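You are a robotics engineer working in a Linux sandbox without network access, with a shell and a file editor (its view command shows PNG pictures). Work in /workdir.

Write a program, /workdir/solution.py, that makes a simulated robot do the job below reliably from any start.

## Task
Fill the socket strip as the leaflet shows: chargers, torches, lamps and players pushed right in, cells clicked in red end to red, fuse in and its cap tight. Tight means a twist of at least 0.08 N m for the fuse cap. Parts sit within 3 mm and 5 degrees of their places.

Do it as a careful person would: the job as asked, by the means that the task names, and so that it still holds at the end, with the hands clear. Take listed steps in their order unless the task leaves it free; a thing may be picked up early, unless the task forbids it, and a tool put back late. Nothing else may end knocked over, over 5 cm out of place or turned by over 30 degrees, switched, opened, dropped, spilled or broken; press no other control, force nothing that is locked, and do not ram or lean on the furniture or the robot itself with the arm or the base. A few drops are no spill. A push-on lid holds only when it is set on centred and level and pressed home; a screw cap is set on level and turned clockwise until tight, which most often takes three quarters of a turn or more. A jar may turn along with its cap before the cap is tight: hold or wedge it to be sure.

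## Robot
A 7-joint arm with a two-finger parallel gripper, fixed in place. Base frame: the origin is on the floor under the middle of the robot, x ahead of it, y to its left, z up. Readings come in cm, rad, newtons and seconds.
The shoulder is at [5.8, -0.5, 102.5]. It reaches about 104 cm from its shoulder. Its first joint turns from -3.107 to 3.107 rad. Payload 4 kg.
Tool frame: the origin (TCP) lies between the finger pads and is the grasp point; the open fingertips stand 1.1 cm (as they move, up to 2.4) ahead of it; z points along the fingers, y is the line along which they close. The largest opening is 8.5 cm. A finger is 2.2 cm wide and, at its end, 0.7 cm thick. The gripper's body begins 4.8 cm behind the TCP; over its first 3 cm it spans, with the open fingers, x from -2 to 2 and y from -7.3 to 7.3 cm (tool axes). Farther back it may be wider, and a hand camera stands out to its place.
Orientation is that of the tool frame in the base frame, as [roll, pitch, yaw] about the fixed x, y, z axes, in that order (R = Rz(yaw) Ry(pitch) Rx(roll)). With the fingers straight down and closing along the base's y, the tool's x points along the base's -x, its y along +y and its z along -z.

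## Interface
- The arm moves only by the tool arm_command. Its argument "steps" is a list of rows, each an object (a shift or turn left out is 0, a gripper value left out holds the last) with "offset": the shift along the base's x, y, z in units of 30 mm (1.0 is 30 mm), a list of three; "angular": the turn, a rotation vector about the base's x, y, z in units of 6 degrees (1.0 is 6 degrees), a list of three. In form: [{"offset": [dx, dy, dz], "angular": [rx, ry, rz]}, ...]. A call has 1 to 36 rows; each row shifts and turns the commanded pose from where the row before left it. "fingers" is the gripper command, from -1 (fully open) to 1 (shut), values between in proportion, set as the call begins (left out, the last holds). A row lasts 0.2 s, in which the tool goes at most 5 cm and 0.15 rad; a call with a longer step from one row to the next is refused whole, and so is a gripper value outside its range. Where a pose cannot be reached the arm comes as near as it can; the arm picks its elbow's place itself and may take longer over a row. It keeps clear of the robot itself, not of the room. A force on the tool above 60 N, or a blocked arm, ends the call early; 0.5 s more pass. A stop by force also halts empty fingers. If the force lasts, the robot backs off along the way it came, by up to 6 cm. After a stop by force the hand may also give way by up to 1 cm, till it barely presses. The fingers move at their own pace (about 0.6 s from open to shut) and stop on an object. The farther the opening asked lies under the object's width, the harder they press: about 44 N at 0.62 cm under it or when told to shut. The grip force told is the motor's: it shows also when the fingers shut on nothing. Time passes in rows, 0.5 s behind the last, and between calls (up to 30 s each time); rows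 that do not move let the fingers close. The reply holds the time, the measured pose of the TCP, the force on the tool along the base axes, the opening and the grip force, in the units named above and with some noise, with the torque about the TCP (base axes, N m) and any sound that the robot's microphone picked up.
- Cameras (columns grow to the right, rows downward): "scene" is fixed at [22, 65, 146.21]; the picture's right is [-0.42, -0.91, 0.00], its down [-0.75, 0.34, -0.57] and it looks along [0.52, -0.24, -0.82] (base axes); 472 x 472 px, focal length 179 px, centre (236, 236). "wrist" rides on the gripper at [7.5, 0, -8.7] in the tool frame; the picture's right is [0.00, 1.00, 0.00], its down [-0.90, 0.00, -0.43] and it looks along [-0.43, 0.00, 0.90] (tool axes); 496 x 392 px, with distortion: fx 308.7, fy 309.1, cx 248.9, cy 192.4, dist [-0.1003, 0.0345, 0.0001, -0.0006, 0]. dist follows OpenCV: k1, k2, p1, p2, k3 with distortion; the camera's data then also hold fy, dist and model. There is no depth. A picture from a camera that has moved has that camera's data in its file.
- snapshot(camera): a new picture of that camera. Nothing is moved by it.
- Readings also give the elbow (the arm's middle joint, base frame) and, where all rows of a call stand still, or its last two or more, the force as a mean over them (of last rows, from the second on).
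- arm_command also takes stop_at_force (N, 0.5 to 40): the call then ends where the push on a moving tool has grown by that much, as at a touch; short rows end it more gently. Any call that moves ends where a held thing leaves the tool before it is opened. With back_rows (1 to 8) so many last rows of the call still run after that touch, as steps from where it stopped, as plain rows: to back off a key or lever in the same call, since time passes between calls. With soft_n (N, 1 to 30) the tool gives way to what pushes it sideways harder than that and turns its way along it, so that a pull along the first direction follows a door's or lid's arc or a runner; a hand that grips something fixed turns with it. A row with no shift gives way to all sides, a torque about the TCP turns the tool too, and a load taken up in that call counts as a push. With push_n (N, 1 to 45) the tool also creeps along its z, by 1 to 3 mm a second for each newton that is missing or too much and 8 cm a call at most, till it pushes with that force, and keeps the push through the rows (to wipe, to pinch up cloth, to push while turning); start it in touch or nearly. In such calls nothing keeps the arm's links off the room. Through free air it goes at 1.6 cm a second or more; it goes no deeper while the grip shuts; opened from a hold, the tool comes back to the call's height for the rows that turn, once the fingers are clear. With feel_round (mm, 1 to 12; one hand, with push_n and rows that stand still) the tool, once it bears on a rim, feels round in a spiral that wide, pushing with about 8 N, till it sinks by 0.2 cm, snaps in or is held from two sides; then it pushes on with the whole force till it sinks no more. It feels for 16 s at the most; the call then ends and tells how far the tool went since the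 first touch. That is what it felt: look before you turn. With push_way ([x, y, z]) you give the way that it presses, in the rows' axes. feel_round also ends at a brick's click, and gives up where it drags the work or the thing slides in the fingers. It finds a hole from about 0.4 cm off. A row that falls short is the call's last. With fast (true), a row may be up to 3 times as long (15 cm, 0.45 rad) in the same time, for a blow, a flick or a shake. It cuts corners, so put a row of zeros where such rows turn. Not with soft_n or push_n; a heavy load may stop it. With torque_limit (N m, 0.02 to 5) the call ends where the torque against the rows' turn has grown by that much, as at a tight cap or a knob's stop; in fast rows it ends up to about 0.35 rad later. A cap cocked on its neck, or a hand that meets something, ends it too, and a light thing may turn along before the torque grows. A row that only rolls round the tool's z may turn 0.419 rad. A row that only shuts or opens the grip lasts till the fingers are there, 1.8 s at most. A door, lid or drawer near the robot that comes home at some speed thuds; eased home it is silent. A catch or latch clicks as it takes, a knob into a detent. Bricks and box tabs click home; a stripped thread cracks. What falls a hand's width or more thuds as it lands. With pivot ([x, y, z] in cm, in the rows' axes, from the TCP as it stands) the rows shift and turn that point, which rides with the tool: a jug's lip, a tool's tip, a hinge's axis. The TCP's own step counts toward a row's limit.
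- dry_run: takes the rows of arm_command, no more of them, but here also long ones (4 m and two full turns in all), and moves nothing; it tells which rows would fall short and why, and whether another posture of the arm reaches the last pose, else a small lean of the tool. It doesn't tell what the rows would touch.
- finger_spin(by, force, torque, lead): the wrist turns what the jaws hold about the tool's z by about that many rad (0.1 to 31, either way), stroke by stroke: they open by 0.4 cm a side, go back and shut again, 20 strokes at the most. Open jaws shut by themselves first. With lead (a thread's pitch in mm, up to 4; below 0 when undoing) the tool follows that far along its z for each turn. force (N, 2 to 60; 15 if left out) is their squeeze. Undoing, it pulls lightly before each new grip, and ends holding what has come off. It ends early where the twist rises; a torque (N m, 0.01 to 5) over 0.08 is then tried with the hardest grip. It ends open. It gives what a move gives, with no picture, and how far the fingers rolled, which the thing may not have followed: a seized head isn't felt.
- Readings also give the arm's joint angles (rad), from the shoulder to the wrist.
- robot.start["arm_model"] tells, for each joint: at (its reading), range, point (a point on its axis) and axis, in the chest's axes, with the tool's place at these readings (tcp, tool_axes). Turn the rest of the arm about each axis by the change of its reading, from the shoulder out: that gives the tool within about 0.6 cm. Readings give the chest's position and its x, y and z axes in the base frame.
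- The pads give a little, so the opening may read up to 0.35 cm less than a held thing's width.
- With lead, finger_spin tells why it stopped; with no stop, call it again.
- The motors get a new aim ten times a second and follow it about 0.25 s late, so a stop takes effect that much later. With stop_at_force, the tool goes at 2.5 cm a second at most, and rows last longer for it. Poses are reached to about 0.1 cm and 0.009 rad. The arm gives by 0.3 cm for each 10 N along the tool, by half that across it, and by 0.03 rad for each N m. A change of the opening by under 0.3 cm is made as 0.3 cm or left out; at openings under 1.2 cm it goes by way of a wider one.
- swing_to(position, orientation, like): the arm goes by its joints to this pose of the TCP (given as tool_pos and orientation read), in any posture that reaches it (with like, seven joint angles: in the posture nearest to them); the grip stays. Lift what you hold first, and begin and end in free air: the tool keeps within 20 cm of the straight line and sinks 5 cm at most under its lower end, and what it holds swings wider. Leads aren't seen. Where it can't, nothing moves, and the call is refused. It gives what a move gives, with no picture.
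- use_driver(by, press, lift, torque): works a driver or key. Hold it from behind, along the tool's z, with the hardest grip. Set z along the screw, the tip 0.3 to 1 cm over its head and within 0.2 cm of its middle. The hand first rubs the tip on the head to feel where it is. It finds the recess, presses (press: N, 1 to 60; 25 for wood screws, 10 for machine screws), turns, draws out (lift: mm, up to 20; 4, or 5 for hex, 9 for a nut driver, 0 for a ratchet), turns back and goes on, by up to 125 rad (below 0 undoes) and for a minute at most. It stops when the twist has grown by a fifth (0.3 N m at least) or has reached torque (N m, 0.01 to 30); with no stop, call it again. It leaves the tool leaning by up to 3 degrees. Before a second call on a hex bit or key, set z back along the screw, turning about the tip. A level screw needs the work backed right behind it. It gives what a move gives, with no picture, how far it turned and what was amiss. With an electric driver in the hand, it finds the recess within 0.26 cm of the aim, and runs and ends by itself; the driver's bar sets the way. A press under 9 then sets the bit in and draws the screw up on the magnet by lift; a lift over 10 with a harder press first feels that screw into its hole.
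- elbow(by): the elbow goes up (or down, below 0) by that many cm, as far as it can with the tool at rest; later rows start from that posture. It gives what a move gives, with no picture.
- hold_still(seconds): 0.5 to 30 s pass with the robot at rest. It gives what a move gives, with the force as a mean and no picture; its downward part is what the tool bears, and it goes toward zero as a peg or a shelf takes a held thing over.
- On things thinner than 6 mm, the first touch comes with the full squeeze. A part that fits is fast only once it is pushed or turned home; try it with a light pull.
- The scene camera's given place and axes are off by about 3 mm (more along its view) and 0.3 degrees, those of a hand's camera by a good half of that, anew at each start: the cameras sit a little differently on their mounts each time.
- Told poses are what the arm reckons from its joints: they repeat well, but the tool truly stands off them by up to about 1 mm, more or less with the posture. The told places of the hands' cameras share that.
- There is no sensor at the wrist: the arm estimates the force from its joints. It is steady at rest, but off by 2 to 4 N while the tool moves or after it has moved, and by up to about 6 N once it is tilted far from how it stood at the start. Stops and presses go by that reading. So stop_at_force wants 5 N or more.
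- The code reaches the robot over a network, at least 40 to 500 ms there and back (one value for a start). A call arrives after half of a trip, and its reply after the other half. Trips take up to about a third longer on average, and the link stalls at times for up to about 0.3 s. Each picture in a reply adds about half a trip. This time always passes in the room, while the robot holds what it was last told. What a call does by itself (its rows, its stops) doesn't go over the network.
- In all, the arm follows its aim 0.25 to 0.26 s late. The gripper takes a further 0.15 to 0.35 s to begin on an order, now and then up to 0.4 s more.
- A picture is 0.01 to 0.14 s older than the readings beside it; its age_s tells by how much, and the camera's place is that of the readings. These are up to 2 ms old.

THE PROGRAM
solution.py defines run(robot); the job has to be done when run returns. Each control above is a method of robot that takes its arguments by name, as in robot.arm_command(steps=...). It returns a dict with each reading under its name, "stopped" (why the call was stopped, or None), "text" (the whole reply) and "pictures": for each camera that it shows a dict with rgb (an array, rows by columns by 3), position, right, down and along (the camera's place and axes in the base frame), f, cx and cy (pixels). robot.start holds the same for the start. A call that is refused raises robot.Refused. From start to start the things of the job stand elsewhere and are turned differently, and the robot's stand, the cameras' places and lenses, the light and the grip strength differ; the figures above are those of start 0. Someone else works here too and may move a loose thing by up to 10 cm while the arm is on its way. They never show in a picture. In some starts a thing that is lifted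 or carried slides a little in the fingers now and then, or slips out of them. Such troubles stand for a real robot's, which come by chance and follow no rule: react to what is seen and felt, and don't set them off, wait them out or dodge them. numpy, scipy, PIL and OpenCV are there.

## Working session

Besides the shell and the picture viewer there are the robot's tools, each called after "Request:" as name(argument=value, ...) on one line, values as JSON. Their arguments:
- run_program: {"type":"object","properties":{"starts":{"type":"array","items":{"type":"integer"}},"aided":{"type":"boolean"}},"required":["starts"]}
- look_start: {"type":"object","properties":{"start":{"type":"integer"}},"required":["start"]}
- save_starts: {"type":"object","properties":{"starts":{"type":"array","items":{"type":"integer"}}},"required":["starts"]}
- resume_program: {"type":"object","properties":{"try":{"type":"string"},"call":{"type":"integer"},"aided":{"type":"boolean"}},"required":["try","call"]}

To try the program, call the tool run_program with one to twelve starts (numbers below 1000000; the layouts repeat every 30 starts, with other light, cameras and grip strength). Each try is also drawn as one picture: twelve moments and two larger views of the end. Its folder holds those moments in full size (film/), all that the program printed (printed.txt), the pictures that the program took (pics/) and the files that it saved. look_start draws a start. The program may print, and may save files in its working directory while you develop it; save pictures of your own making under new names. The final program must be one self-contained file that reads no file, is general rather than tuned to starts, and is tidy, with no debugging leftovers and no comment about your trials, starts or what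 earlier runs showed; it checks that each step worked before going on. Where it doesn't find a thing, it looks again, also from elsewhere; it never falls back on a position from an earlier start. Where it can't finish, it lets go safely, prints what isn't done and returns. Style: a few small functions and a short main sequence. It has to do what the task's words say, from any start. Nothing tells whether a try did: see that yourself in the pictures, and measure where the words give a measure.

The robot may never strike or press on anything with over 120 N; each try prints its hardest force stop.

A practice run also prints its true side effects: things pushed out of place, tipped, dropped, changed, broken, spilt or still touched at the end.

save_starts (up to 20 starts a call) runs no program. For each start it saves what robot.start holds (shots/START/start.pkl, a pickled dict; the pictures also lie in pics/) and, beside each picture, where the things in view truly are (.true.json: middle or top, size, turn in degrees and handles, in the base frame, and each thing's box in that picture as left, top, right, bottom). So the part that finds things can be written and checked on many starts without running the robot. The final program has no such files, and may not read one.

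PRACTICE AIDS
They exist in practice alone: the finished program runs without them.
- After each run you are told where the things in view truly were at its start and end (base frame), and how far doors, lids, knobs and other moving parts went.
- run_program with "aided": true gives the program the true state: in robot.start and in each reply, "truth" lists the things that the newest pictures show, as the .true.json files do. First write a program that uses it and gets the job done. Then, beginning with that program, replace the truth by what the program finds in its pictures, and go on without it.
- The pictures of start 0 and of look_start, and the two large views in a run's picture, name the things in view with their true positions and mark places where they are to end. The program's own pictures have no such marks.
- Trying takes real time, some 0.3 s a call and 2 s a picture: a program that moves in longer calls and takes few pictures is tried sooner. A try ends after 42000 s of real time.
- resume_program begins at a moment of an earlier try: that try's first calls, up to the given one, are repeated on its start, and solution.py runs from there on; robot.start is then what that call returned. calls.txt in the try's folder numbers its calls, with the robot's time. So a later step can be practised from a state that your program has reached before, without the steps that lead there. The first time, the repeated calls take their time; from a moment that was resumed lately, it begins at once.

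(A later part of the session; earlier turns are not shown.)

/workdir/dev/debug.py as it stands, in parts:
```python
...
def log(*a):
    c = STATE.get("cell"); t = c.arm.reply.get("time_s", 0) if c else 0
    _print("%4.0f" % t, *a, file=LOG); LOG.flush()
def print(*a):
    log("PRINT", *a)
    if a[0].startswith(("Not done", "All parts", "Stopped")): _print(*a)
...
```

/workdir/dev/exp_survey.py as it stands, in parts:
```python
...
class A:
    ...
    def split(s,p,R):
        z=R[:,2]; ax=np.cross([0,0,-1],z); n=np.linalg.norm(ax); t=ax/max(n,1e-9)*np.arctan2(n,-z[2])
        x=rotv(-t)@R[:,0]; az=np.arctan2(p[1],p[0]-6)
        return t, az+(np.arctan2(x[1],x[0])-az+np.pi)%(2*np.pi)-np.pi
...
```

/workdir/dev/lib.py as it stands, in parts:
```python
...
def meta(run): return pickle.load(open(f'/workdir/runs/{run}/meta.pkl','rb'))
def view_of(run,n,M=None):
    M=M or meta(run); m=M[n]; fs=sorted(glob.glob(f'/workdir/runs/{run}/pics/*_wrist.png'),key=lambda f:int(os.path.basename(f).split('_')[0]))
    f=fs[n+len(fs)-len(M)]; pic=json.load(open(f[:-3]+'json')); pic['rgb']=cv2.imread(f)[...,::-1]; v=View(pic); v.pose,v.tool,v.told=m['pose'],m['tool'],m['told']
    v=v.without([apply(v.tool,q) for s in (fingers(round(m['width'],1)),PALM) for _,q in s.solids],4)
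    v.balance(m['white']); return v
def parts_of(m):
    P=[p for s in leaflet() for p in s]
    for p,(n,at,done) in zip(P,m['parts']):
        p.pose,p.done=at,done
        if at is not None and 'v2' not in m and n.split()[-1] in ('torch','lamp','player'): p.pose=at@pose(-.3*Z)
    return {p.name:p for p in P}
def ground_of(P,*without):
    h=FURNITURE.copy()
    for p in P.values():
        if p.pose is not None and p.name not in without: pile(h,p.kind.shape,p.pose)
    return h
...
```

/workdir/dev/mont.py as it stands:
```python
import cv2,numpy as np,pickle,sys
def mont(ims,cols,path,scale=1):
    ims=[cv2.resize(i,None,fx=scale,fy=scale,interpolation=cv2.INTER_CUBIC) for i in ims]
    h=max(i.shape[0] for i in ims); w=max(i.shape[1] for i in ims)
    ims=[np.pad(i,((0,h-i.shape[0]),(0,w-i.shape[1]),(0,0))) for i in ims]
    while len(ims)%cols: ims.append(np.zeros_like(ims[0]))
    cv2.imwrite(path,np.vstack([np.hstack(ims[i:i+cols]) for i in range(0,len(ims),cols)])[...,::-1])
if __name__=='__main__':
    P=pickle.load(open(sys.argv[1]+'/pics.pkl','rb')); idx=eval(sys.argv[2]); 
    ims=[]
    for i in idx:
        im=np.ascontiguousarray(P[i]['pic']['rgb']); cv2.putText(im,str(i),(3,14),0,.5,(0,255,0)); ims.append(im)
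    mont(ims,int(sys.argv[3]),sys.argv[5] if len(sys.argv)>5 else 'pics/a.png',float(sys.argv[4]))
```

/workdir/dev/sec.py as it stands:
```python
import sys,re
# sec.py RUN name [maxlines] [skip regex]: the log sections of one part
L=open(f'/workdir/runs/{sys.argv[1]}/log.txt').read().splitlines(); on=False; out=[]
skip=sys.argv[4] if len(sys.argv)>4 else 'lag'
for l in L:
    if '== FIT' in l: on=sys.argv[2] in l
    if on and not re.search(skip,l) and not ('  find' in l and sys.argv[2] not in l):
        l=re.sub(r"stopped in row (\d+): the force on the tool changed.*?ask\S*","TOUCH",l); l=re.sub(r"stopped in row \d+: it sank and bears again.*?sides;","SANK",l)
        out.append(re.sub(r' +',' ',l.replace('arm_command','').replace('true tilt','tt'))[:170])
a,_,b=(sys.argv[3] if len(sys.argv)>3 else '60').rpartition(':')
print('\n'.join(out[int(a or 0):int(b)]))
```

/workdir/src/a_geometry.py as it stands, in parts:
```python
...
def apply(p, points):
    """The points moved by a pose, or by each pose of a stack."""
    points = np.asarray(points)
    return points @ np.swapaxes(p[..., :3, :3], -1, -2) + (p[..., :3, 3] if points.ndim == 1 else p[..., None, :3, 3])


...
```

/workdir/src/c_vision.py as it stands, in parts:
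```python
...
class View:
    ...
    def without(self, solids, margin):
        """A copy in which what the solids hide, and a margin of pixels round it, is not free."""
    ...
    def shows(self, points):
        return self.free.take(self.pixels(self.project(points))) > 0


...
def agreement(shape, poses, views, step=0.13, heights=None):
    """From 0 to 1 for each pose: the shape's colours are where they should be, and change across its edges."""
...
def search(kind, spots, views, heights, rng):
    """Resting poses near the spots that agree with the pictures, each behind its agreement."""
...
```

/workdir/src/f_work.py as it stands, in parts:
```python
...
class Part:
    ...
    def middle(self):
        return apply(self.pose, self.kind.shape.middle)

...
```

```bash
cd /workdir; python dev/sec.py 031_start10 "black charger" 110 'glimpse'
```

```text
 307 == FIT black charger #127 view 28
 315 find black charger 0.75 at [-3.11 2.04 3.65] tilt 0 err [ 0.03 0.1 -0.05] tt 0 views [29, 30]
 315 plan [-3.29 2.01 5.84] lean 10 slant -0 yaw 9 w 5.2 askew 0 -> goal 0.2s
 323 in_view 0.58 black charger at [-3.11 2.04 3.65] tilt 0 err [ 0.03 0.1 -0.05] tt 0 view 31
 329 lower True off [-0.03 0.01 0.01] 0.2 F 2.0 J [ 1.08 1.04 0.48 1.08 -0.28 1.07 -1.32]
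 333 hold 0.51 best 0.51 at 0.0 w 5.21 at [-3.02 2.03 7.67] tilt 0 err [ 0.05 0.01 -0.03] tt 1 view 32
 337 hold 0.57 best 0.66 at 0.5 w 5.21 at [-13.31 9.55 8.7 ] tilt 0 err [0.01 0.11 0.59] tt 2 view 33
 337 put [-13.36 9.3 6.86] lean 10 slant 0 yaw 90
 341 lower False off [-0.05 -0.03 1.86] 0.3 F 1.5 J [ 0.98 1.07 0.1 0.84 -0.07 1.07 -0.12]
 344 tap [-13.36 9.05] z 8.71 F 6.5
 347 tap [-13.36 9.55] z 8.67 F 7.5
 350 tap [-13.36 9.3 ] z 8.59 F 3.9
 370 press 8.59/10 8.38/14 8.08/16 7.99/20 7.85/24 7.81/30 7.76/36 7.67/38 7.49/38 7.36/38 7.20/38 7.04/39 6.82/39 6.70/40 6.46/41 6.23/40 end 6.24/-8 
 370 PRINT black charger: it did not click in
 372 hold 0.30 best 0.30 at 0.2 w 5.21 at [-13.28 9.54 8.8 ] tilt 0 err [-0.03 0.74 -1. ] tt 2 view 34
 372 put [-13.36 9.3 6.86] lean 10 slant 0 yaw 90
 378 lower False off [-0.03 0.08 1.34] 0.3 F 2.9 J [ 0.97 1.07 0.09 0.86 -0.06 1.04 -0.12]
 388 #182 z 7.82 F [-0.7, -1.6, 1.9] Tz 0.0 w 5.21 stopped in row 2: the arm was blocked; the commanded pose is now the m 
 390 press 8.20/8 8.19/14 8.19/20 8.14/25 7.96/26 7.80/29 7.80/35 7.80/38 7.78/40 7.82/2 end 7.80/4 
 390 PRINT black charger: it did not click in
 393 hold 0.27 best 0.27 at -0.1 w 5.21 at [-13.36 9.52 8.52] tilt 0 err [ 0.03 0.72 -1.28] tt 12 view 35
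 393 put [-13.36 9.3 6.86] lean 10 slant 0 yaw 90
 399 lower False off [-0.05 0.08 0.93] 0.3 F 1.0 J [ 0.97 1.08 0.08 0.85 -0.05 1.03 -0.13]
 410 #199 z 7.78 F [-1.8, -2.7, 3.8] Tz 0.13 w 5.21 stopped in row 2: the arm was blocked; the commanded pose is now the m 
 413 press 7.79/6 7.79/11 7.79/17 7.80/23 7.79/28 7.79/34 7.79/38 7.79/39 7.79/43 7.79/45 7.78/4 end 7.78/4 
 413 PRINT black charger: it did not click in
 416 hold 0.26 best 0.26 at -0.2 w 5.21 at [-13.33 9.52 8.55] tilt 0 err [-0.01 0.65 -1.35] tt 12 view 36
 416 put [-13.36 9.3 6.86] lean 10 slant 0 yaw 90
 421 lower False off [0.03 0.08 0.93] 0.4 F 1.6 J [ 0.97 1.08 0.08 0.86 -0.04 1.03 -0.13]
 433 #216 z 7.78 F [-1.5, -1.2, 4.3] Tz 0.13 w 5.21 stopped in row 2: the arm was blocked; the commanded pose is now the m 
 435 press 7.79/7 7.79/13 7.78/18 7.77/24 7.78/30 7.79/36 7.78/40 7.78/42 7.81/45 7.80/47 7.78/4 end 7.77/3 
 435 PRINT black charger: it did not click in
 440 hold 0.29 best 0.29 at -0.1 w 5.21 at [-0.15 0. 7.02] tilt 0 err [ 0.02 0.61 -1.38] tt 12 view 37
 440 put [-0.17 -0.2 5.86] lean 10 slant 0 yaw 90
 445 lower True off [ 0.03 -0.02 0.22] 0.2 F 3.4 J [ 0.74 0.87 0.01 1.4 -0.03 0.7 0.08]
 653 == FIT black charger #357 view 66
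 660 find black charger 0.51 at [0.64 0.21 4.28] tilt 15 err [ 0.67 0.4 -0.42] tt 27 views [67, 68]
 660 plan [0.45 1.56 6.38] lean 5 slant 3 yaw 93 w 5.2 askew 0 -> goal 0.0s
 664 in_view 0.67 black charger at [0.64 0.21 4.28] tilt 15 err [ 0.67 0.4 -0.42] tt 27 view 69
 670 lower True off [-0.02 0.09 0.33] 0.5 F 4.6 J [ 0.76 1.06 -0.01 0.93 0.07 1.22 0.04]
 672 PRINT black charger: the fingers closed to 5.96 cm, not 5.2 cm
 677 == FIT black charger #370 view 69
 677 == SURVEY #370
 721 find black charger 0.61 at [ 0.51 -0.47 4.24] tilt 30 err [ 0.18 -0.07 -0.16] tt 31 views [78, 79]
 721 plan [1.34 0.07 6.2 ] lean 24 slant -21 yaw 87 w 5.2 askew 0 -> goal 0.0s
 725 in_view 0.67 black charger at [ 0.51 -0.47 4.24] tilt 30 err [ 0.18 -0.07 -0.16] tt 31 view 80
 731 lower True off [-0.03 0.01 -0.04] 0.2 F -0.3 J [ 0.53 1.19 -0.07 0.73 -0.27 1.47 0.2 ]
 735 hold 0.62 best 0.62 at -0.1 w 5.27 at [ 0.5 -0.53 7.63] tilt 30 err [ 0.03 0.01 -0.17] tt 31 view 81
 738 hold 0.60 best 0.60 at -0.1 w 5.27 at [-13.23 9.53 8.57] tilt 0 err [ 0.02 0.02 -0.13] tt 2 view 82
 738 put [-13.36 9.34 6.94] lean 10 slant 0 yaw 90
 743 lower False off [ 0.04 -0.06 1.26] 0.2 F 1.7 J [ 0.98 1.07 0.11 0.86 -0.08 1.04 -0.12]
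 764 press 8.17/7 8.05/10 7.79/14 7.66/18 7.42/22 7.29/28 7.22/32 7.11/37 6.96/38 6.79/38 6.64/38 6.45/39 6.27/40 6.25/44 6.25/46 6.24/48 end 6.25/-1 
 764 PRINT black charger: it did not click in
 768 hold 0.30 best 0.30 at -0.2 w 5.21 at [-13.38 9.59 8.77] tilt 0 err [ 0.01 0.37 -1.03] tt 0 view 83
 768 put [-13.36 9.34 6.94] lean 10 slant 0 yaw 90
 773 lower False off [-0.03 0.09 1.27] 0.2 F 0.7 J [ 0.98 1.07 0.1 0.84 -0.07 1.05 -0.12]
 792 press 8.21/6 8.21/12 8.21/18 6.82/7 6.82/13 6.54/15 6.49/21 6.39/26 6.29/31 6.23/36 6.23/40 6.23/42 6.22/44 6.22/48 6.22/52 end 6.22/-1 
 792 PRINT black charger: it did not click in
 797 hold 0.28 best 0.28 at 0.4 w 5.21 at [-13.31 9.43 8.54] tilt 0 err [ 0.01 0.42 -1.07] tt 0 view 84
 797 put [-13.36 9.34 6.94] lean 10 slant 0 yaw 90
 802 lower False off [0. 0.02 1.25] 0.4 F 1.1 J [ 0.97 1.07 0.09 0.85 -0.06 1.05 -0.12]
 821 press 8.19/7 8.19/12 8.19/18 6.89/8 6.89/14 6.74/18 6.46/22 6.35/27 6.28/32 6.26/37 6.26/41 6.26/44 6.26/46 6.26/50 end 6.26/-0 
 821 PRINT black charger: it did not click in
 824 hold 0.28 best 0.28 at -0.2 w 5.21 at [-13.28 9.52 8.57] tilt 0 err [ 0.04 0.37 -1.03] tt 1 view 85
 824 put [-13.36 9.34 6.94] lean 10 slant 0 yaw 90
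 830 lower False off [-0.03 0.24 1.13] 0.7 F -1.0 J [ 0.97 1.07 0.08 0.86 -0.05 1.03 -0.13]
 848 press 7.89/2 7.70/6 7.39/8 7.24/12 7.11/18 6.78/21 6.64/25 6.49/30 6.24/33 6.24/39 6.24/42 6.24/45 6.24/48 6.24/51 end 6.24/1 
 848 PRINT black charger: it did not click in
 848 #482 z 6.30 F [2.8, 3.1, -0.1] Tz 0.13 w 5.21 stopped in row 6: the arm was blocked; the commanded pose is now the m 
 850 #483 z 6.48 F [0.3, 2.2, -0.2] Tz -0.21 w 5.21 stopped in row 7: the arm was blocked; the commanded pose is now the m 
 852 PRINT black charger: the arm was stopped on its way (stopped in row 7: the arm was blocked; the commanded pose is now the measured one)
 858 == FIT black charger #487 view 85
 858 == SURVEY #487
 908 find black charger 0.56 at [-13.31 9.45 4.87] tilt 2 err [ 0.02 0.01 -0.13] tt 2 views [94, 95]
 908 plan [-12.7 9.39 7.49] lean 21 slant -1 yaw 0 w 4.8 askew 0 -> goal 0.0s
 914 in_view 0.54 black charger at [-13.31 9.45 4.87] tilt 2 err [ 0.02 0.01 -0.13] tt 2 view 96
 920 lower True off [ 0.05 -0.06 -0.03] 0.2 F 0.6 J [ 0.81 1.24 0.23 0.56 -0.6 1.38 -1.4 ]
 922 #515 z 7.54 F [2.3, 0.1, -0.6] Tz 0.07 w 4.81 stopped in row 5: the arm was blocked; the commanded pose is now the m 
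 924 hold 0.33 best 0.33 at -0.1 w 4.81 at [-13.27 9.45 4.87] tilt 1 err [ 0.05 0.02 -0.14] tt 1 view 97
 924 #517 z 7.61 F [-1.2, 0.5, 0.0] Tz -0.11 w 4.81 stopped in row 6: the arm was blocked; the commanded pose is now the m 
 927 PRINT black charger: the arm was stopped on its way (stopped in row 6: the arm was blocked; the commanded pose is now the measured one)
 927 #518 z 7.63 F [-0.6, -1.4, 1.1] Tz -0.11 w 4.81 stopped in row 5: the arm was blocked; the commanded pose is now the m 
 929 #519 z 7.66 F [-1.5, -2.0, 0.3] Tz -0.17 w 4.81 stopped in row 6: the arm was blocked; the commanded pose is now the m 
 932 PRINT black charger: the arm was stopped on its way (stopped in row 6: the arm was blocked; the commanded pose is now the measured one)
 935 hold 0.41 best 0.41 at -0.1 w 4.81 at [-13.32 9.45 8.65] tilt 0 err [ 0.14 0.01 -0.05] tt 1 view 98
 935 put [-12.77 9.5 7.28] lean 20 slant 0 yaw 0
 940 lower False off [ 0. -0.04 1.27] 0.1 F 0.3 J [ 0.81 1.26 0.2 0.46 -0.55 1.46 -1.46]
 947 #531 z 7.21 F [-9.6, -11.5, 27.9] Tz -0.24 w 4.81 {'heard': 'snap'}
 950 press 8.55/6 8.40/11 8.18/14 7.82/16 7.80/21 7.70/26 7.21/28 end 7.21/1 snap
 962 find black charger 0.82 at [-13.34 9.5 4.63] tilt 0 err [ 0.05 -0. -0.07] tt 0 views [99, 100]
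 962 confirmed black charger at [-13.36 9.5 4.65] tilt 0 err [ 0.03 -0.01 -0.05] tt 0
```

```bash
cd /workdir; python dev/sec.py 031_start16 "black charger" 50 'glimpse|tap'
```

```text
 308 == FIT black charger #124 view 28
 316 find black charger 0.64 at [-1.98 2.85 3.59] tilt 13 err [ 0.04 -0.13 -0.01] tt 13 views [29, 30]
 316 plan [-0.99 3.08 6.31] lean 13 slant 13 yaw -23 w 4.8 askew 0 -> goal 0.2s
 325 in_view 0.50 black charger at [-1.98 2.85 3.59] tilt 13 err [ 0.04 -0.13 -0.01] tt 13 view 31
 332 lower True off [ 0.03 -0.02 0.02] 0.3 F -1.7 J [-0.67 1.16 0.61 0.85 -0.53 1.49 -1.63]
 335 hold 0.35 best 0.41 at 0.7 w 4.92 at [-1.94 2.9 7.57] tilt 13 err [-0.12 -0.01 0.67] tt 15 view 32
 344 hold 0.26 best 0.30 at 0.6 w 4.92 at [-13.31 9.59 8.63] tilt 0 err [0.33 0.12 0.63] tt 10 view 33
 344 put [-14.39 9.5 7.46] lean 0 slant 0 yaw 180
 348 lower False off [0.06 0.06 3.12] 0.3 F -2.0 J [-0.68 1.05 -0.04 0.8 0.04 1.29 1.44]
 402 press 10.49/7 10.49/14 10.50/20 10.35/24 10.15/28 9.37/24 9.37/32 9.36/36 9.33/40 9.28/42 8.73/37 8.67/40 8.02/34 7.92/35 7.48/32 7.48/39 end 7.80/-4 
 402 PRINT black charger: it did not click in
 406 hold 0.25 best 0.25 at -0.2 w 4.8 at [-13.47 9.41 8.82] tilt 0 err [-0.12 -0.06 -2.08] tt 32 view 34
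 406 put [-14.39 9.5 7.46] lean 0 slant 0 yaw 180
 412 lower True off [0.02 0.03 0.04] 0.4 F -1.1 J [-0.69 1.08 -0.06 0.84 0.05 1.22 1.44]
 428 press 7.49/5 7.49/12 7.48/17 7.47/22 7.51/30 7.50/35 7.48/38 7.47/44 7.46/43 7.45/46 7.41/50 end 7.46/-3 
 428 PRINT black charger: it did not click in
 431 hold 0.28 best 0.28 at -0.2 w 4.88 at [-13.36 9.5 8.69] tilt 0 err [-0.08 -0.04 -2.11] tt 33 view 35
 431 put [-14.39 9.5 7.46] lean 0 slant 0 yaw 180
 437 lower True off [-0.02 -0. 0.06] 0.4 F -1.1 J [-0.69 1.08 -0.06 0.84 0.06 1.22 1.42]
 452 press 7.40/4 7.39/11 7.40/16 7.39/21 7.39/29 7.37/32 7.35/36 7.34/41 7.34/45 7.35/49 end 7.39/-1 
 452 PRINT black charger: it did not click in
 454 hold 0.28 best 0.28 at 0.1 w 4.88 at [-13.4 9.48 8.69] tilt 0 err [-0.12 -0.06 -2.11] tt 33 view 36
 454 put [-14.39 9.5 7.46] lean 0 slant 0 yaw 180
 460 lower True off [0.04 0.03 0.07] 0.2 F -1.5 J [-0.69 1.08 -0.06 0.85 0.06 1.21 1.42]
 475 press 7.37/4 7.37/12 7.38/17 7.37/22 7.37/29 7.36/35 7.36/32 7.36/45 7.36/42 7.34/49 end 7.38/-0 
 475 PRINT black charger: it did not click in
 481 hold 0.23 best 0.23 at 0.1 w 4.92 at [0.01 0.16 7.66] tilt 0 err [ 0.12 0.21 -2.14] tt 33 view 37
 481 put [0. 1.2 6.46] lean 0 slant 0 yaw 90
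 487 lower True off [0.01 0.03 0.07] 0.2 F -2.9 J [-0.75 0.9 0.28 1.31 -0.27 0.97 0.29]
 704 == FIT black charger #362 view 65
 713 find black charger 0.73 at [ 0.48 -0.92 4.73] tilt 70 err [ 0.1 -0.09 -0.17] tt 72 views [66, 67]
 713 plan [-0.05 0.62 6.6 ] lean 21 slant 5 yaw 102 w 4.8 askew 0 -> [ -9.83 -0. 3. 0. 0. 180. ] 0.3s
 718 in_view 0.57 black charger at [ 0.48 -0.92 4.73] tilt 70 err [ 0.1 -0.09 -0.17] tt 72 view 68
 724 lower True off [-0.02 0.04 0.01] 0.4 F -2.4 J [-0.67 1.14 0.41 0.85 -0.17 1.5 0.38]
 727 hold 0.65 best 0.65 at -0.1 w 4.8 at [ 0.47 -0.95 7.24] tilt 70 err [ 0.08 -0.12 -0.16] tt 72 view 69
 731 #376 elbow z 9.58 F [-0.1, -1.5, -2.7] Tz -0.25 w 4.8 {'out of reach, approached as far as the arm can': 'row 1'}
 737 hold 0.80 best 0.80 at 0.2 w 4.8 at [-9.85 -0. 7.11] tilt 0 err [ 0.31 -0.08 -0.09] tt 2 view 70
 737 put [-11.03 0. 5.85] lean 50 slant 0 yaw -0
 743 lower True off [ 0.05 -0.02 0.1 ] 0.2 F -2.8 J [-0.04 1.25 0.69 1.09 0.15 1.26 -2.01]
 747 == FIT black charger #384 view 70
 758 find black charger 0.79 at [-9.84 -0.04 3.63] tilt 1 err [ 0.17 -0.11 -0.07] tt 0 views [71, 72]
 758 plan [-9.86 -0.07 5.91] lean 1 slant -1 yaw 0 w 4.8 askew 0 -> goal 0.0s
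 766 in_view 0.54 black charger at [-9.84 -0.04 3.63] tilt 1 err [ 0.17 -0.11 -0.07] tt 0 view 73
 772 lower True off [ 0.08 0.04 -0.05] 0.3 F -2.5 J [-0.54 0.88 0.35 1.4 -0.34 0.91 -1.38]
 776 hold 0.49 best 0.49 at 0.0 w 4.8 at [-9.81 0. 7.1 ] tilt 1 err [ 0.06 -0.07 -0.1 ] tt 0 view 74
 784 hold 0.54 best 0.54 at -0.1 w 4.8 at [-13.24 9.58 8.56] tilt 0 err [ 0.18 -0.1 -0.05] tt 1 view 75
 784 put [-13.43 9.5 6.96] lean 0 slant 0 yaw 180
 788 lower False off [ 0.03 -0.05 1.63] 0.1 F -0.4 J [-0.81 1.09 -0.36 0.83 0.33 1.26 1.31]
 807 #417 z 6.87 F [-6.5, 7.5, 21.2] Tz -0.06 w 4.8 {'heard': 'snap'}
 809 press 8.13/6 7.89/10 7.75/13 7.51/16 7.38/22 6.87/21 end 6.86/-4 snap
```

```bash
cd /workdir; cat > dev/snaps.py <<'EOF'
import sys,re,glob
from collections import defaultdict
D=defaultdict(list)
for f in sorted(glob.glob('/workdir/runs/0[23]*_start*/log.txt')):
    if f.split('/')[-2][:3] not in sys.argv[1:]: continue
    name=None
    for l in open(f):
        m=re.search(r'== FIT (.*?) #',l)
        if m: name=m.group(1)
        if ' press ' in l and 'snap' in l:
            s=[(float(a),int(b)) for a,b in re.findall(r'([\d.]+)/(-?\d+)',l)]
            if len(s)>2: D[name.split()[-1] if not name.startswith('cell') else 'cell'].append((f.split('/')[-2][9:],name[:3],round(s[-3][0]-s[-1][0],2),max(b for a,b in s[:-2])))
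for k,v in D.items(): print(k,' '.join('%s%s:%.2f/%d'%x for x in sorted(v,key=lambda x:x[3])))
EOF
python dev/snaps.py 027 031
```

```text
charger 1gre:0.35/12 17gre:0.45/12 14gre:0.50/13 4pur:0.46/14 13tea:0.37/15 0whi:0.46/16 0pur:0.39/16 1whi:0.23/16 3bla:0.42/16 12tea:0.42/16 16whi:0.52/16 5whi:0.42/17 11gre:0.31/17 12whi:0.47/17 4bla:0.43/18 10whi:0.40/18 15whi:0.11/18 0tea:0.49/19 11whi:0.53/19 12gre:0.40/19 1bla:0.46/20 5pur:0.41/20 11pur:0.42/20 12bla:0.47/20 13pur:0.43/20 16tea:0.40/20 4tea:0.48/21 4whi:0.47/21 7bla:0.52/21 7whi:0.41/21 7pur:0.41/21 11bla:0.51/21 13bla:0.41/21 13whi:0.47/21 17whi:0.48/21 0bla:0.40/22 0gre:0.45/22 1pur:0.43/22 15tea:0.45/22 16bla:0.52/22 7tea:0.41/23 7gre:0.53/23 14bla:0.43/23 14pur:0.47/23 16pur:0.48/23 3whi:0.43/24 3pur:0.45/24 10pur:0.14/24 14whi:0.48/24 17tea:0.20/24 1tea:0.55/25 10tea:0.26/25 10bla:0.49/26 15gre:0.47/26 17pur:0.48/26 5gre:0.48/27 13gre:0.49/27 14tea:0.54/27 5tea:0.43/28 15bla:0.43/28 17bla:0.47/28 3tea:0.60/29 11tea:0.48/29 3gre:0.44/30 4gre:0.46/30 15pur:0.47/31 5bla:0.46/32 10gre:0.42/32 16gre:0.53/38 12pur:0.46/39
cell 16cel:0.46/4 16cel:0.40/5 16cel:0.39/5 0cel:0.45/6 1cel:0.43/6 5cel:0.47/6 5cel:0.45/6 7cel:0.45/6 10cel:0.39/6 11cel:0.32/6 12cel:0.50/6 15cel:0.36/6 3cel:0.45/7 7cel:0.39/7 10cel:0.42/7 10cel:0.45/7 12cel:0.44/7 12cel:0.17/7 14cel:0.42/7 14cel:0.43/7 14cel:0.36/7 15cel:0.40/7 17cel:0.46/7 3cel:0.38/8 3cel:0.41/8 4cel:0.40/8 4cel:0.35/8 5cel:0.41/8 5cel:0.44/8 7cel:0.47/8 7cel:0.41/8 11cel:0.42/8 11cel:0.36/8 13cel:0.39/8 13cel:0.40/8 13cel:0.36/8 17cel:0.37/8 17cel:0.43/8 4cel:0.53/9 15cel:0.40/9 15cel:0.47/9 16cel:0.17/12 4cel:0.41/15
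player 13pin:0.46/12 15pin:0.51/12 3blu:0.66/13 3pin:0.61/13 7blu:0.44/13 7pin:0.68/13 13blu:0.48/14 16blu:0.43/14 0pin:0.67/16 1blu:0.43/16 4blu:0.67/16 10blu:0.61/17 14blu:0.49/17 11pin:0.51/18 12blu:0.49/18 14pin:0.55/19 16pin:0.49/19 5pin:0.71/20 10pin:0.66/20 17pin:0.46/22 12pin:0.45/23 1pin:0.60/24 5blu:0.50/24 17blu:0.48/24 0blu:0.48/29 4pin:0.48/31 11blu:0.54/34 15blu:1.11/41
torch 16red:0.42/7 1red:0.44/8 1yel:0.65/11 11red:0.46/11 14yel:0.49/11 10yel:0.64/12 15red:0.48/13 7yel:0.65/14 17yel:0.69/14 7red:0.39/17 10red:0.62/17 15yel:0.42/18 16yel:0.46/18 11yel:0.46/19 16yel:0.45/19 14red:0.62/20 13yel:0.44/21 0yel:0.36/22 4red:0.72/22 4yel:0.39/22 5red:0.66/23 12yel:0.39/23 0red:0.43/24 5yel:0.46/24 12red:0.45/24 17red:0.42/24 3yel:0.47/28 3red:0.50/29 13red:0.33/29
lamp 1ora:0.48/7 16ora:0.67/8 16ora:0.49/9 17ora:0.36/9 10gre:0.42/10 3ora:0.60/11 15ora:0.40/11 4ora:0.47/12 17gre:0.44/12 12gre:0.44/13 15gre:0.38/13 5gre:0.64/14 5ora:0.46/15 16gre:0.68/16 12ora:0.40/18 14gre:0.67/18 0gre:0.51/19 0ora:0.47/19 3gre:0.68/19 4gre:0.67/19 11ora:0.69/20 13gre:0.41/20 1gre:0.47/21 7gre:0.70/21 13ora:0.52/22 7ora:0.47/23 10ora:0.48/23 11gre:0.51/24 14ora:0.51/24 13ora:0.52/25
```

```bash
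cd /workdir; python dev/sec.py 031_start16 "yellow torch" 70 'glimpse|tap'; grep -n "60 N\|force on the tool\|blocked" runs/031_start15/log.txt | cut -c1-220 | head
```

```text
1483 == FIT yellow torch #783 view 162
1493 find yellow torch 0.75 at [-23.96 -4.7 1.02] tilt 89 err [ 0.11 -0.29 0.22] tt 85 views [163, 164]
1493 plan [-23.93 -4.29 2.22] lean 1 slant 1 yaw 84 w 6.9 askew 0 -> [34.8 1.45 1.05 90. 0. 0. ] 2.6s
1500 in_view 0.66 yellow torch at [-23.96 -4.7 1.02] tilt 89 err [ 0.11 -0.29 0.22] tt 85 view 165
1506 lower True off [-0.07 -0.04 -0.11] 0.2 F -0.3 J [-0.48 0.91 -0.03 1.44 0.04 0.8 -0.45]
1508 PRINT yellow torch: the fingers closed to 6.08 cm, not 6.9 cm
1513 == FIT yellow torch #797 view 165
1513 == SURVEY #797
1548 find yellow torch 0.76 at [-24.47 -4.4 0.8 ] tilt 85 err [ 0.17 -0.14 -0. ] tt 85 views [174, 175]
1548 plan [-24.6 -4.39 2.28] lean 5 slant 5 yaw 84 w 6.9 askew 0 -> [ 34.8 1.45 1.05 69.28 69.28 -69.28] 1.8s
1556 in_view 0.63 yellow torch at [-24.47 -4.4 0.8 ] tilt 85 err [ 0.17 -0.14 -0. ] tt 85 view 176
1562 lower True off [-0.01 -0.01 0.02] 0.3 F -1.2 J [-0.26 0.94 0.27 1.41 -0.19 0.87 -0.34]
1566 hold 0.62 best 0.62 at 0.0 w 6.91 at [-24.49 -4.37 5.32] tilt 85 err [ 0.15 -0.1 0.02] tt 85 view 177
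1574 hold 0.57 best 0.57 at 0.1 w 6.91 at [35.02 -1.13 3.03] tilt 90 err [ 0.06 -0.14 -0.07] tt 90 view 178
1574 put [34.8 -1.1 2.6] lean 0 slant 0 yaw -0
1578 lower True off [ 0.02 0.04 -0. ] 0.4 F -0.7 J [-1.28 1.25 0.53 0.69 -0.52 1.29 -0.74]
1583 == FIT yellow torch #834 view 178
1593 find yellow torch 0.81 at [34.88 -1.11 0.8 ] tilt 85 err [-0.01 -0.19 0. ] tt 85 views [179, 180]
1593 plan [34.98 -5. 2.82] lean 55 slant -0 yaw 91 w 2.1 askew 0 -> goal 0.4s
1600 #841 elbow z 5.68 F [0.9, -1.1, -0.7] Tz 0.06 w 8.52 {'out of reach, approached as far as the arm can': 'row 1'}
1604 in_view 0.65 yellow torch at [34.88 -1.11 0.8 ] tilt 85 err [-0.01 -0.19 0. ] tt 85 view 181
1609 lower True off [ 0.02 0.02 -0.04] 0.3 F -0.6 J [-1.95 1.1 -0.24 1.65 -1.71 0.64 2.7 ]
1612 hold 0.59 best 0.59 at -0.2 w 2.08 at [34.95 -1.14 2.8 ] tilt 85 err [ 0.06 -0.23 -0.09] tt 85 view 182
1620 hold 0.40 best 0.40 at 0.1 w 2.08 at [ 4.44 9.39 13.14] tilt 0 err [ 0.19 -0.04 0.14] tt 1 view 183
1620 put [ 2.79 9.5 14.19] lean 30 slant 0 yaw 180
1625 lower False off [0.02 0.05 0.94] 0.1 F 0.6 J [-0.5 1.07 0.58 0.83 0.02 1.3 1.58]
1638 #864 z 14.21 F [-3.5, 2.2, 20.3] Tz -0.09 w 2.11 {'heard': 'snap'}
1640 press 14.94/10 14.75/13 14.68/19 14.21/20 end 14.23/0 snap
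1652 find yellow torch 0.62 at [ 4.45 9.53 10.14] tilt 1 err [ 0.05 -0.18 -0.06] tt 1 views [184, 185]
1652 confirmed yellow torch at [ 4.44 9.5 10.15] tilt 0 err [ 0.04 -0.21 -0.05] tt 1
1777 == FIT yellow torch #946 view 210
1784 find yellow torch 0.63 at [ 4.71 9.6 11.06] tilt 0 err [ 0.31 -0.11 0.86] tt 1 views [211, 212]
1784 plan [ 5.13 10.1 13.23] lean 0 slant -0 yaw 51 w 2.1 askew 0 -> goal 0.1s
1788 in_view 0.45 yellow torch at [ 4.71 9.6 11.06] tilt 0 err [ 0.31 -0.11 0.86] tt 1 view 213
1795 lower True off [ 0. -0.01 -0.05] 0.5 F -2.4 J [-0.93 1.06 0.12 0.7 -0.12 1.39 -0.46]
1796 #957 z 17.16 F [-0.8, -0.6, -1.8] Tz -0.02 w 2.08 {'heard': 'pop'}
1798 hold 0.39 best 0.43 at 0.7 w 2.08 at [ 4.75 9.57 15.07] tilt 1 err [0.14 0.07 0.87] tt 1 view 214
1801 hold 0.38 best 0.43 at 0.7 w 2.08 at [ 4.46 9.55 12.69] tilt 0 err [ 0.35 -0.02 0.89] tt 1 view 215
1801 put [ 5.1 9.5 12.3] lean 0 slant 0 yaw -0
1805 lower False off [0.05 0.06 1.82] 0.1 F -1.0 J [-0.88 1.04 0.28 0.72 -0.25 1.4 -1.29]
1904 press 14.09/5 14.06/12 14.06/16 14.05/22 14.05/28 14.05/31 14.05/33 14.07/35 14.06/38 13.64/32 13.27/34 13.27/37 13.27/40 13.27/43 end 13.87/-3 
1904 PRINT yellow torch: it did not click in
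1906 hold 0.45 best 0.45 at -0.1 w 2.04 at [ 4.44 9.45 13.23] tilt 0 err [0.32 0.02 0.03] tt 2 view 216
1906 put [ 5.1 9.5 12.3] lean 0 slant 0 yaw -0
1911 lower False off [0.01 0.05 0.98] 0.0 F -3.0 J [-0.87 1.05 0.3 0.74 -0.27 1.38 -1.29]
2013 #1108 z 13.18 F [-1.3, -1.4, 1.2] Tz -0.07 w 2.08 stopped in row 2: the arm was blocked; the commanded pose is now the m 
2016 press 13.28/4 13.27/10 13.25/15 13.25/21 13.26/27 13.26/31 13.26/33 13.25/36 13.23/38 13.21/40 13.20/42 13.18/1 end 13.19/-1 
2016 PRINT yellow torch: it did not click in
2019 hold 0.45 best 0.45 at -0.2 w 2.08 at [ 4.52 9.47 12.56] tilt 0 err [ 0.33 0.12 -0.04] tt 4 view 217
2019 put [ 5.1 9.5 12.3] lean 0 slant 0 yaw -0
2023 lower False off [-0.01 -0.04 0.89] 0.2 F -0.9 J [-0.86 1.04 0.32 0.76 -0.28 1.37 -1.27]
2072 #1150 z 11.89 F [0.2, 0.0, -3.0] Tz -0.22 w 1.88 stopped in row 2: the arm was blocked; the commanded pose is now the m 
2074 press 13.19/8 13.16/14 13.15/20 13.18/26 13.16/31 13.17/34 13.15/37 13.13/39 13.10/41 12.77/39 12.55/39 11.89/-3 end 11.94/-4 
2074 PRINT yellow torch: it did not click in
2077 hold 0.29 best 0.29 at -0.2 w 1.88 at [ 4.48 9.52 12.65] tilt 0 err [ 0.79 0.1 -1.75] tt 9 view 218
2077 put [ 5.1 9.5 12.3] lean 0 slant 0 yaw -0
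2082 lower True off [-0.01 0.03 0.04] 0.3 F -1.7 J [-0.86 1.06 0.33 0.74 -0.29 1.37 -1.28]
2099 press 11.91/-2 11.52/1 11.51/7 11.48/13 11.49/19 11.47/25 11.47/31 11.47/33 11.47/36 11.46/39 11.46/41 11.45/43 end 11.50/-1 
2099 PRINT yellow torch: it did not click in
2108 hold 0.37 best 0.37 at -0.1 w 1.88 at [-28.5 -8.49 6.72] tilt 0 err [ 0.8 0.03 -1.78] tt 9 view 219
2108 put [-27.95 -8.5 6.3 ] lean 0 slant 0 yaw -0
2112 lower True off [-0.02 0. 0.03] 0.2 F -0.7 J [-0.18 0.81 0.32 1.55 -0.31 0.83 -1.74]
2118 == FIT yellow torch #1178 view 219
2125 find yellow torch 0.76 at [-26.1 -8.93 2.62] tilt 89 err [ 0.17 -0.06 0.01] tt 89 views [220, 221]
2134 find yellow torch 0.75 at [-26.1 -8.94 2.62] tilt 89 err [ 0.16 -0.08 0.01] tt 89 views [222, 223]
2134 plan [-21.87 -9.01 4.33] lean 59 slant -0 yaw 178 w 2.1 askew 0 -> [-3.61 -8.5 1.6 0. 0. 0. ] 2.2s
2146 #1189 elbow z 7.32 F [-0.1, 0.1, -3.0] Tz -0.11 w 8.52 {'out of reach, approached as far as the arm can': 'row 1'}
2150 in_view 0.64 yellow torch at [-26.1 -8.94 2.62] tilt 89 err [ 0.16 -0.08 0.01] tt 89 view 224
2156 lower True off [ 0.02 0.01 -0.09] 0.5 F -0.9 J [-1.19 1.11 -0.26 1.69 -1. 0.97 2.64]
2158 hold 0.58 best 0.58 at 0.0 w 2.08 at [-26.13 -8.9 4.7 ] tilt 89 err [ 0.13 -0.04 0. ] tt 89 view 225
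188: 810       #434 arm_command z 11.92 F [0.2, -0.9, -1.6] Tz -0.03 w 2.48 stopped in row 1: the force on the tool passed its limit at 60 N (the  {'heard': 'snap'}
```

```bash
cd /workdir; python dev/sec.py 031_start15 "blue player" 70 'glimpse'; grep -c "tap \[" runs/031_start*/log.txt; tail -qn1 runs/031_start*/log.txt
```

```text
 759 == FIT blue player #402 view 91
 767 find blue player 0.87 at [-8.64 -8.54 3.95] tilt 0 err [ 0.07 -0.06 0.05] tt 0 views [92, 93]
 767 plan [-8.87 -8.54 6.29] lean 10 slant -0 yaw 180 w 2.5 askew 0 -> goal 0.5s
 776 in_view 0.64 blue player at [-8.64 -8.54 3.95] tilt 0 err [ 0.07 -0.06 0.05] tt 0 view 94
 782 lower True off [ 0.04 0.04 -0.04] 0.1 F 1.8 J [ 0.87 0.6 -0.09 2.04 0.42 0.57 1.04]
 785 hold 0.54 best 0.54 at 0.0 w 2.48 at [-8.68 -8.46 6.41] tilt 0 err [0.03 0.01 0.01] tt 0 view 95
 788 hold 0.57 best 0.57 at 0.1 w 2.48 at [ 1.59 9.56 12.37] tilt 0 err [ 0.06 -0.01 0.07] tt 0 view 96
 788 put [ 1.44 9.5 12.27] lean 10 slant 0 yaw -180
 792 lower False off [0.02 0.03 0.73] 0.3 F 3.2 J [ 0.63 0.78 -0.16 1.34 0.33 1.04 1.45]
 795 tap [1.69 9.5 ] z 13.23 F 11.4
 798 tap [1.19 9.5 ] z 12.89 F 6.6
 800 tap [1.44 9.5 ] z 12.98 F 7.0
 803 tap [1.19 9.5 ] z 13.21 F 10.8
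 810 #434 z 11.92 F [0.2, -0.9, -1.6] Tz -0.03 w 2.48 stopped in row 1: the force on the tool passed its limit at 60 N (the {'heard': 'snap'}
 811 press 13.19/18 13.19/26 13.18/33 13.17/36 13.16/40 13.03/41 11.92/-2 end 11.92/-2 snap
 822 find blue player 0.80 at [ 1.59 9.53 10.04] tilt 1 err [ 0.05 -0.04 0.04] tt 0 views [97, 98]
 822 confirmed blue player at [1.64 9.5 9.95] tilt 0 err [ 0.1 -0.07 -0.05] tt 0
1220 == FIT blue player #662 view 143
1226 find blue player 0.79 at [ 1.59 9.5 10.05] tilt 1 err [ 0.06 -0.07 0.05] tt 0 views [144, 145]
1226 confirmed blue player at [1.64 9.5 9.95] tilt 0 err [ 0.1 -0.07 -0.05] tt 0
runs/031_start10/log.txt:24
runs/031_start11/log.txt:24
runs/031_start12/log.txt:19
runs/031_start13/log.txt:37
runs/031_start14/log.txt:19
runs/031_start15/log.txt:30
runs/031_start16/log.txt:109
runs/031_start17/log.txt:20
1768 END cpu 186 setbacks {'black charger': 4, 'yellow torch': 1}
1493 END cpu 184 setbacks {'teal charger': 1, 'cell 2': 3}
1478 END cpu 134 setbacks {}
4893 END cpu 432 setbacks {'orange lamp': 1, 'yellow torch': 15}
1414 END cpu 136 setbacks {}
1268 END cpu 131 setbacks {}
2248 END cpu 183 setbacks {'black charger': 1, 'cell 2': 1, 'orange lamp': 1, 'yellow torch': 2}
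1293 END cpu 124 setbacks {}
```

```bash
cd /workdir; cat > dev/snaps2.py <<'EOF'
import sys,re,glob
for f in sorted(glob.glob('/workdir/runs/0[23]*_start*/log.txt')):
    if f.split('/')[-2][:3] not in sys.argv[1:]: continue
    name=None
    for l in open(f):
        m=re.search(r'== FIT (.*?) #',l)
        if m: name=m.group(1)
        m=re.search(r'lower \w+ off \[.*?([-\d.]+) *\]',l)
        if m: first=m.group(1)
        if ' press ' in l and 'snap' in l:
            s=[(float(a),int(b)) for a,b in re.findall(r'([\d.]+)/(-?\d+)',l)]
            if len(s)>2 and max(b for a,b in s[:-2])>=28: print(f.split('/')[-2][9:],name,first,' '.join('%.2f/%d'%(a-s[-1][0],b) for a,b in s[:-1]))
EOF
python dev/snaps2.py 023 027 031; grep -h "lower False" runs/0{27,31}_start*/log.txt | wc -l
```

```text
6 black charger 1.32 1.32/5 1.03/9 0.92/13 0.66/16 0.56/22 0.47/27 0.42/32 0.00/35
6 pink player 0.89 0.83/10 0.81/15 0.76/20 0.72/25 0.48/30 -0.01/26
8 teal charger 2.24 1.70/5 1.19/6 1.14/14 1.09/21 0.91/25 0.82/30 0.02/27
8 white charger 1.49 1.54/2 1.30/7 1.06/12 0.93/16 0.64/19 0.56/25 0.48/31 0.00/35
9 pink player 0.92 0.84/13 0.72/18 0.65/23 0.60/28 0.56/31 0.00/25
0 blue player 0.86 0.77/10 0.70/15 0.55/19 0.52/24 0.48/29 -0.01/25
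3 teal charger 2.22 1.61/4 1.47/8 1.23/12 1.15/17 0.98/22 0.87/28 0.60/29 0.02/29
3 grey charger 1.24 1.29/8 1.18/12 0.92/16 0.60/19 0.54/24 0.44/30 0.00/30
3 red torch 0.84 0.78/12 0.65/17 0.57/24 0.50/29 0.00/27
3 yellow torch 0.77 0.74/12 0.71/18 0.52/22 0.47/28 0.00/25
4 grey charger 1.5 1.57/9 1.56/16 0.76/13 0.72/19 0.56/24 0.46/30 0.01/29
4 pink player 0.81 0.77/13 0.66/17 0.59/23 0.55/28 0.48/31 0.00/29
5 black charger 1.29 1.35/8 1.07/11 0.90/18 0.65/20 0.57/26 0.46/32 0.00/35
5 teal charger 1.24 1.27/8 0.98/12 0.67/16 0.56/23 0.43/28 0.02/27
10 grey charger 1.3 1.33/5 1.18/10 0.93/14 0.63/16 0.57/22 0.47/26 0.42/32 0.00/33
11 teal charger 1.63 1.29/9 0.98/12 0.71/16 0.60/22 0.48/29 0.02/30
11 blue player 0.86 0.82/12 0.78/20 0.58/24 0.56/31 0.54/34 0.00/32
12 purple charger 1.48 1.75/7 1.46/9 1.26/14 1.02/16 0.80/21 0.71/25 0.66/31 0.61/36 0.56/38 0.46/39 -0.01/34
13 red torch 0.88 0.64/16 0.45/21 0.33/29 -0.03/27
15 black charger 1.41 1.29/7 0.97/11 0.65/14 0.54/22 0.43/28 0.00/29
15 purple charger 2.07 1.41/6 1.03/9 0.92/15 0.86/21 0.58/24 0.47/31 0.00/32
15 blue player 0.73 1.27/18 1.27/26 1.26/33 1.25/36 1.24/40 1.11/41 0.00/-2
16 grey charger 1.46 1.64/2 1.49/7 1.22/9 1.13/14 0.81/16 0.73/22 0.64/27 0.59/32 0.53/38 0.00/36
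17 black charger 1.25 1.28/7 1.01/11 0.84/16 0.60/22 0.47/28 0.00/27
244
```

```bash
cd /workdir; ls runs/031_start15; grep -n -i "60 N" -r runs/031_start15/*.txt | cut -c1-500 | head -5; grep -h "PRINT" runs/0{27,31}_start*/log.txt | sed 's/^ *[0-9]* PRINT //; s/^[a-z]* [a-z0-9]*: //' | cut -c1-50 | sort | uniq -c | sort -rn
```

```text
calls.txt
film
film.png
log.txt
meta.pkl
pics
printed.txt
solution.py
runs/031_start15/log.txt:188: 810       #434 arm_command z 11.92 F [0.2, -0.9, -1.6] Tz -0.03 w 2.48 stopped in row 1: the force on the tool passed its limit at 60 N (the  {'heard': 'snap'}
     20 it did not click in
     12 All parts are in.
     11 the fingers closed to 0.0 cm, not 1.4 cm
     10 it was not found
      9 it slipped out of the fingers
      6 it did not go down into its place
      4 it has been moved
      3 the fingers met something on their way down
      3 the arm was stopped on its way (stopped in row 6: 
      2 the fingers closed to 1.81 cm, not 1.4 cm
      2 the arm was stopped on its way (stopped in row 1: 
      2 it does not sit in its place
      1 the fingers closed to 6.09 cm, not 6.9 cm
      1 the fingers closed to 6.08 cm, not 6.9 cm
      1 the fingers closed to 5.96 cm, not 5.2 cm
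      1 the fingers closed to 1.83 cm, not 1.4 cm
      1 the fingers closed to 1.72 cm, not 1.4 cm
      1 the arm was stopped on its way (stopped in row 9: 
      1 the arm was stopped on its way (stopped in row 8: 
      1 the arm was stopped on its way (stopped in row 7: 
      1 the arm was stopped on its way (stopped in row 5: 
      1 the arm was stopped on its way (stopped in row 4: 
      1 the arm was stopped on its way (stopped in row 16:
      1 fuse: it did not go down into its place
      1 Not done: yellow torch.
      1 Not done: cell 4.
```

```bash
cd /workdir; cat > dev/pres.py <<'EOF'
exec(open('/workdir/dev/lib.py').read())
import re
from collections import defaultdict
pres,absent=defaultdict(list),defaultdict(list)
for run in sys.argv[1:]:
    M=meta(run); L=open(f'/workdir/runs/{run}/log.txt').read().splitlines(); seen=set()
    for a,b in zip(L,L[1:]):
        m=re.search(r'confirmed (.*?) at',b); v=re.search(r'views (\[.*\])',a)
        if not (m and v): continue
        ns=eval(v.group(1)); V=[view_of(run,n,M) for n in ns]; P=parts_of(M[ns[0]]); name=m.group(1)
        def sc(p,g):
            ground=ground_of(P,p.name)
            alike=[apply(o.pose,q) for o in P.values() for c,q in o.kind.shape.solids if o is not p and o.pose is not None and (o.kind is p.kind or (o.done or o.name==name) and c==p.kind.colour)]
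            W=[v.without(alike,1) for v in V]
            return agreement(p.kind.shape,g[None],W,0.2,ground)[0]
        p=P[name]; key=lambda n:'cell' if n.startswith('cell') else n
        pres[key(name)].append(sc(p,p.pose))
        for q in P.values():
            if q.done or q is p or q.name in('cell 2','cell 3','cell 4'): continue
            for g,host in q.goals:
                if np.linalg.norm(apply(g,q.kind.shape.middle)[:2]-p.middle[:2])<9.5 and all(v.shows(apply(g,q.kind.shape.middle)) for v in V) and (host in (None,name) or P[host].done):
                    if all(np.linalg.norm(apply(g,q.kind.shape.middle)-o.middle)>1 for o in P.values() if o.pose is not None): absent[key(q.name)].append(sc(q,g))
for k in pres: print('%-15s'%k,'present',np.sort(pres[k])[:5],'absent',np.sort(absent[k])[::-1][:5])
EOF
python dev/pres.py 031_start1{0,1,2,3,4,5,6,7}
```

```text
fuse            present [0.47 0.48 0.48 0.49 0.5 ] absent []
fuse cap        present [0.65 0.69 0.7  0.71 0.71] absent []
teal charger    present [0.68 0.69 0.7  0.7  0.7 ] absent [0.09 0.08 0.08 0.08 0.08]
white charger   present [0.63 0.64 0.65 0.67 0.68] absent [0.27 0.24 0.24 0.23 0.22]
purple charger  present [0.72 0.72 0.73 0.75 0.76] absent [0.15 0.11 0.1  0.1  0.1 ]
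grey charger    present [0.6  0.6  0.62 0.62 0.63] absent [0.24 0.21 0.2  0.2  0.2 ]
black charger   present [0.58 0.61 0.62 0.62 0.62] absent [0.15 0.14 0.12 0.12 0.11]
cell            present [0.67 0.7  0.71 0.71 0.71] absent [0.12 0.09 0.09 0.09 0.09]
blue player     present [0.6  0.6  0.61 0.61 0.62] absent [0.36 0.36 0.31 0.3  0.29]
red torch       present [0.59 0.6  0.6  0.61 0.61] absent [0.19 0.19 0.18 0.18 0.18]
green lamp      present [0.45 0.46 0.47 0.51 0.52] absent [0.21 0.21 0.2  0.2  0.14]
pink player     present [0.67 0.68 0.68 0.68 0.69] absent [0.24 0.23 0.22 0.21 0.21]
orange lamp     present [0.4  0.42 0.43 0.44 0.44] absent [0.19 0.19 0.19 0.17 0.16]
yellow torch    present [0.46 0.47 0.48 0.48 0.48] absent [0.29 0.28 0.25 0.25 0.24]
```

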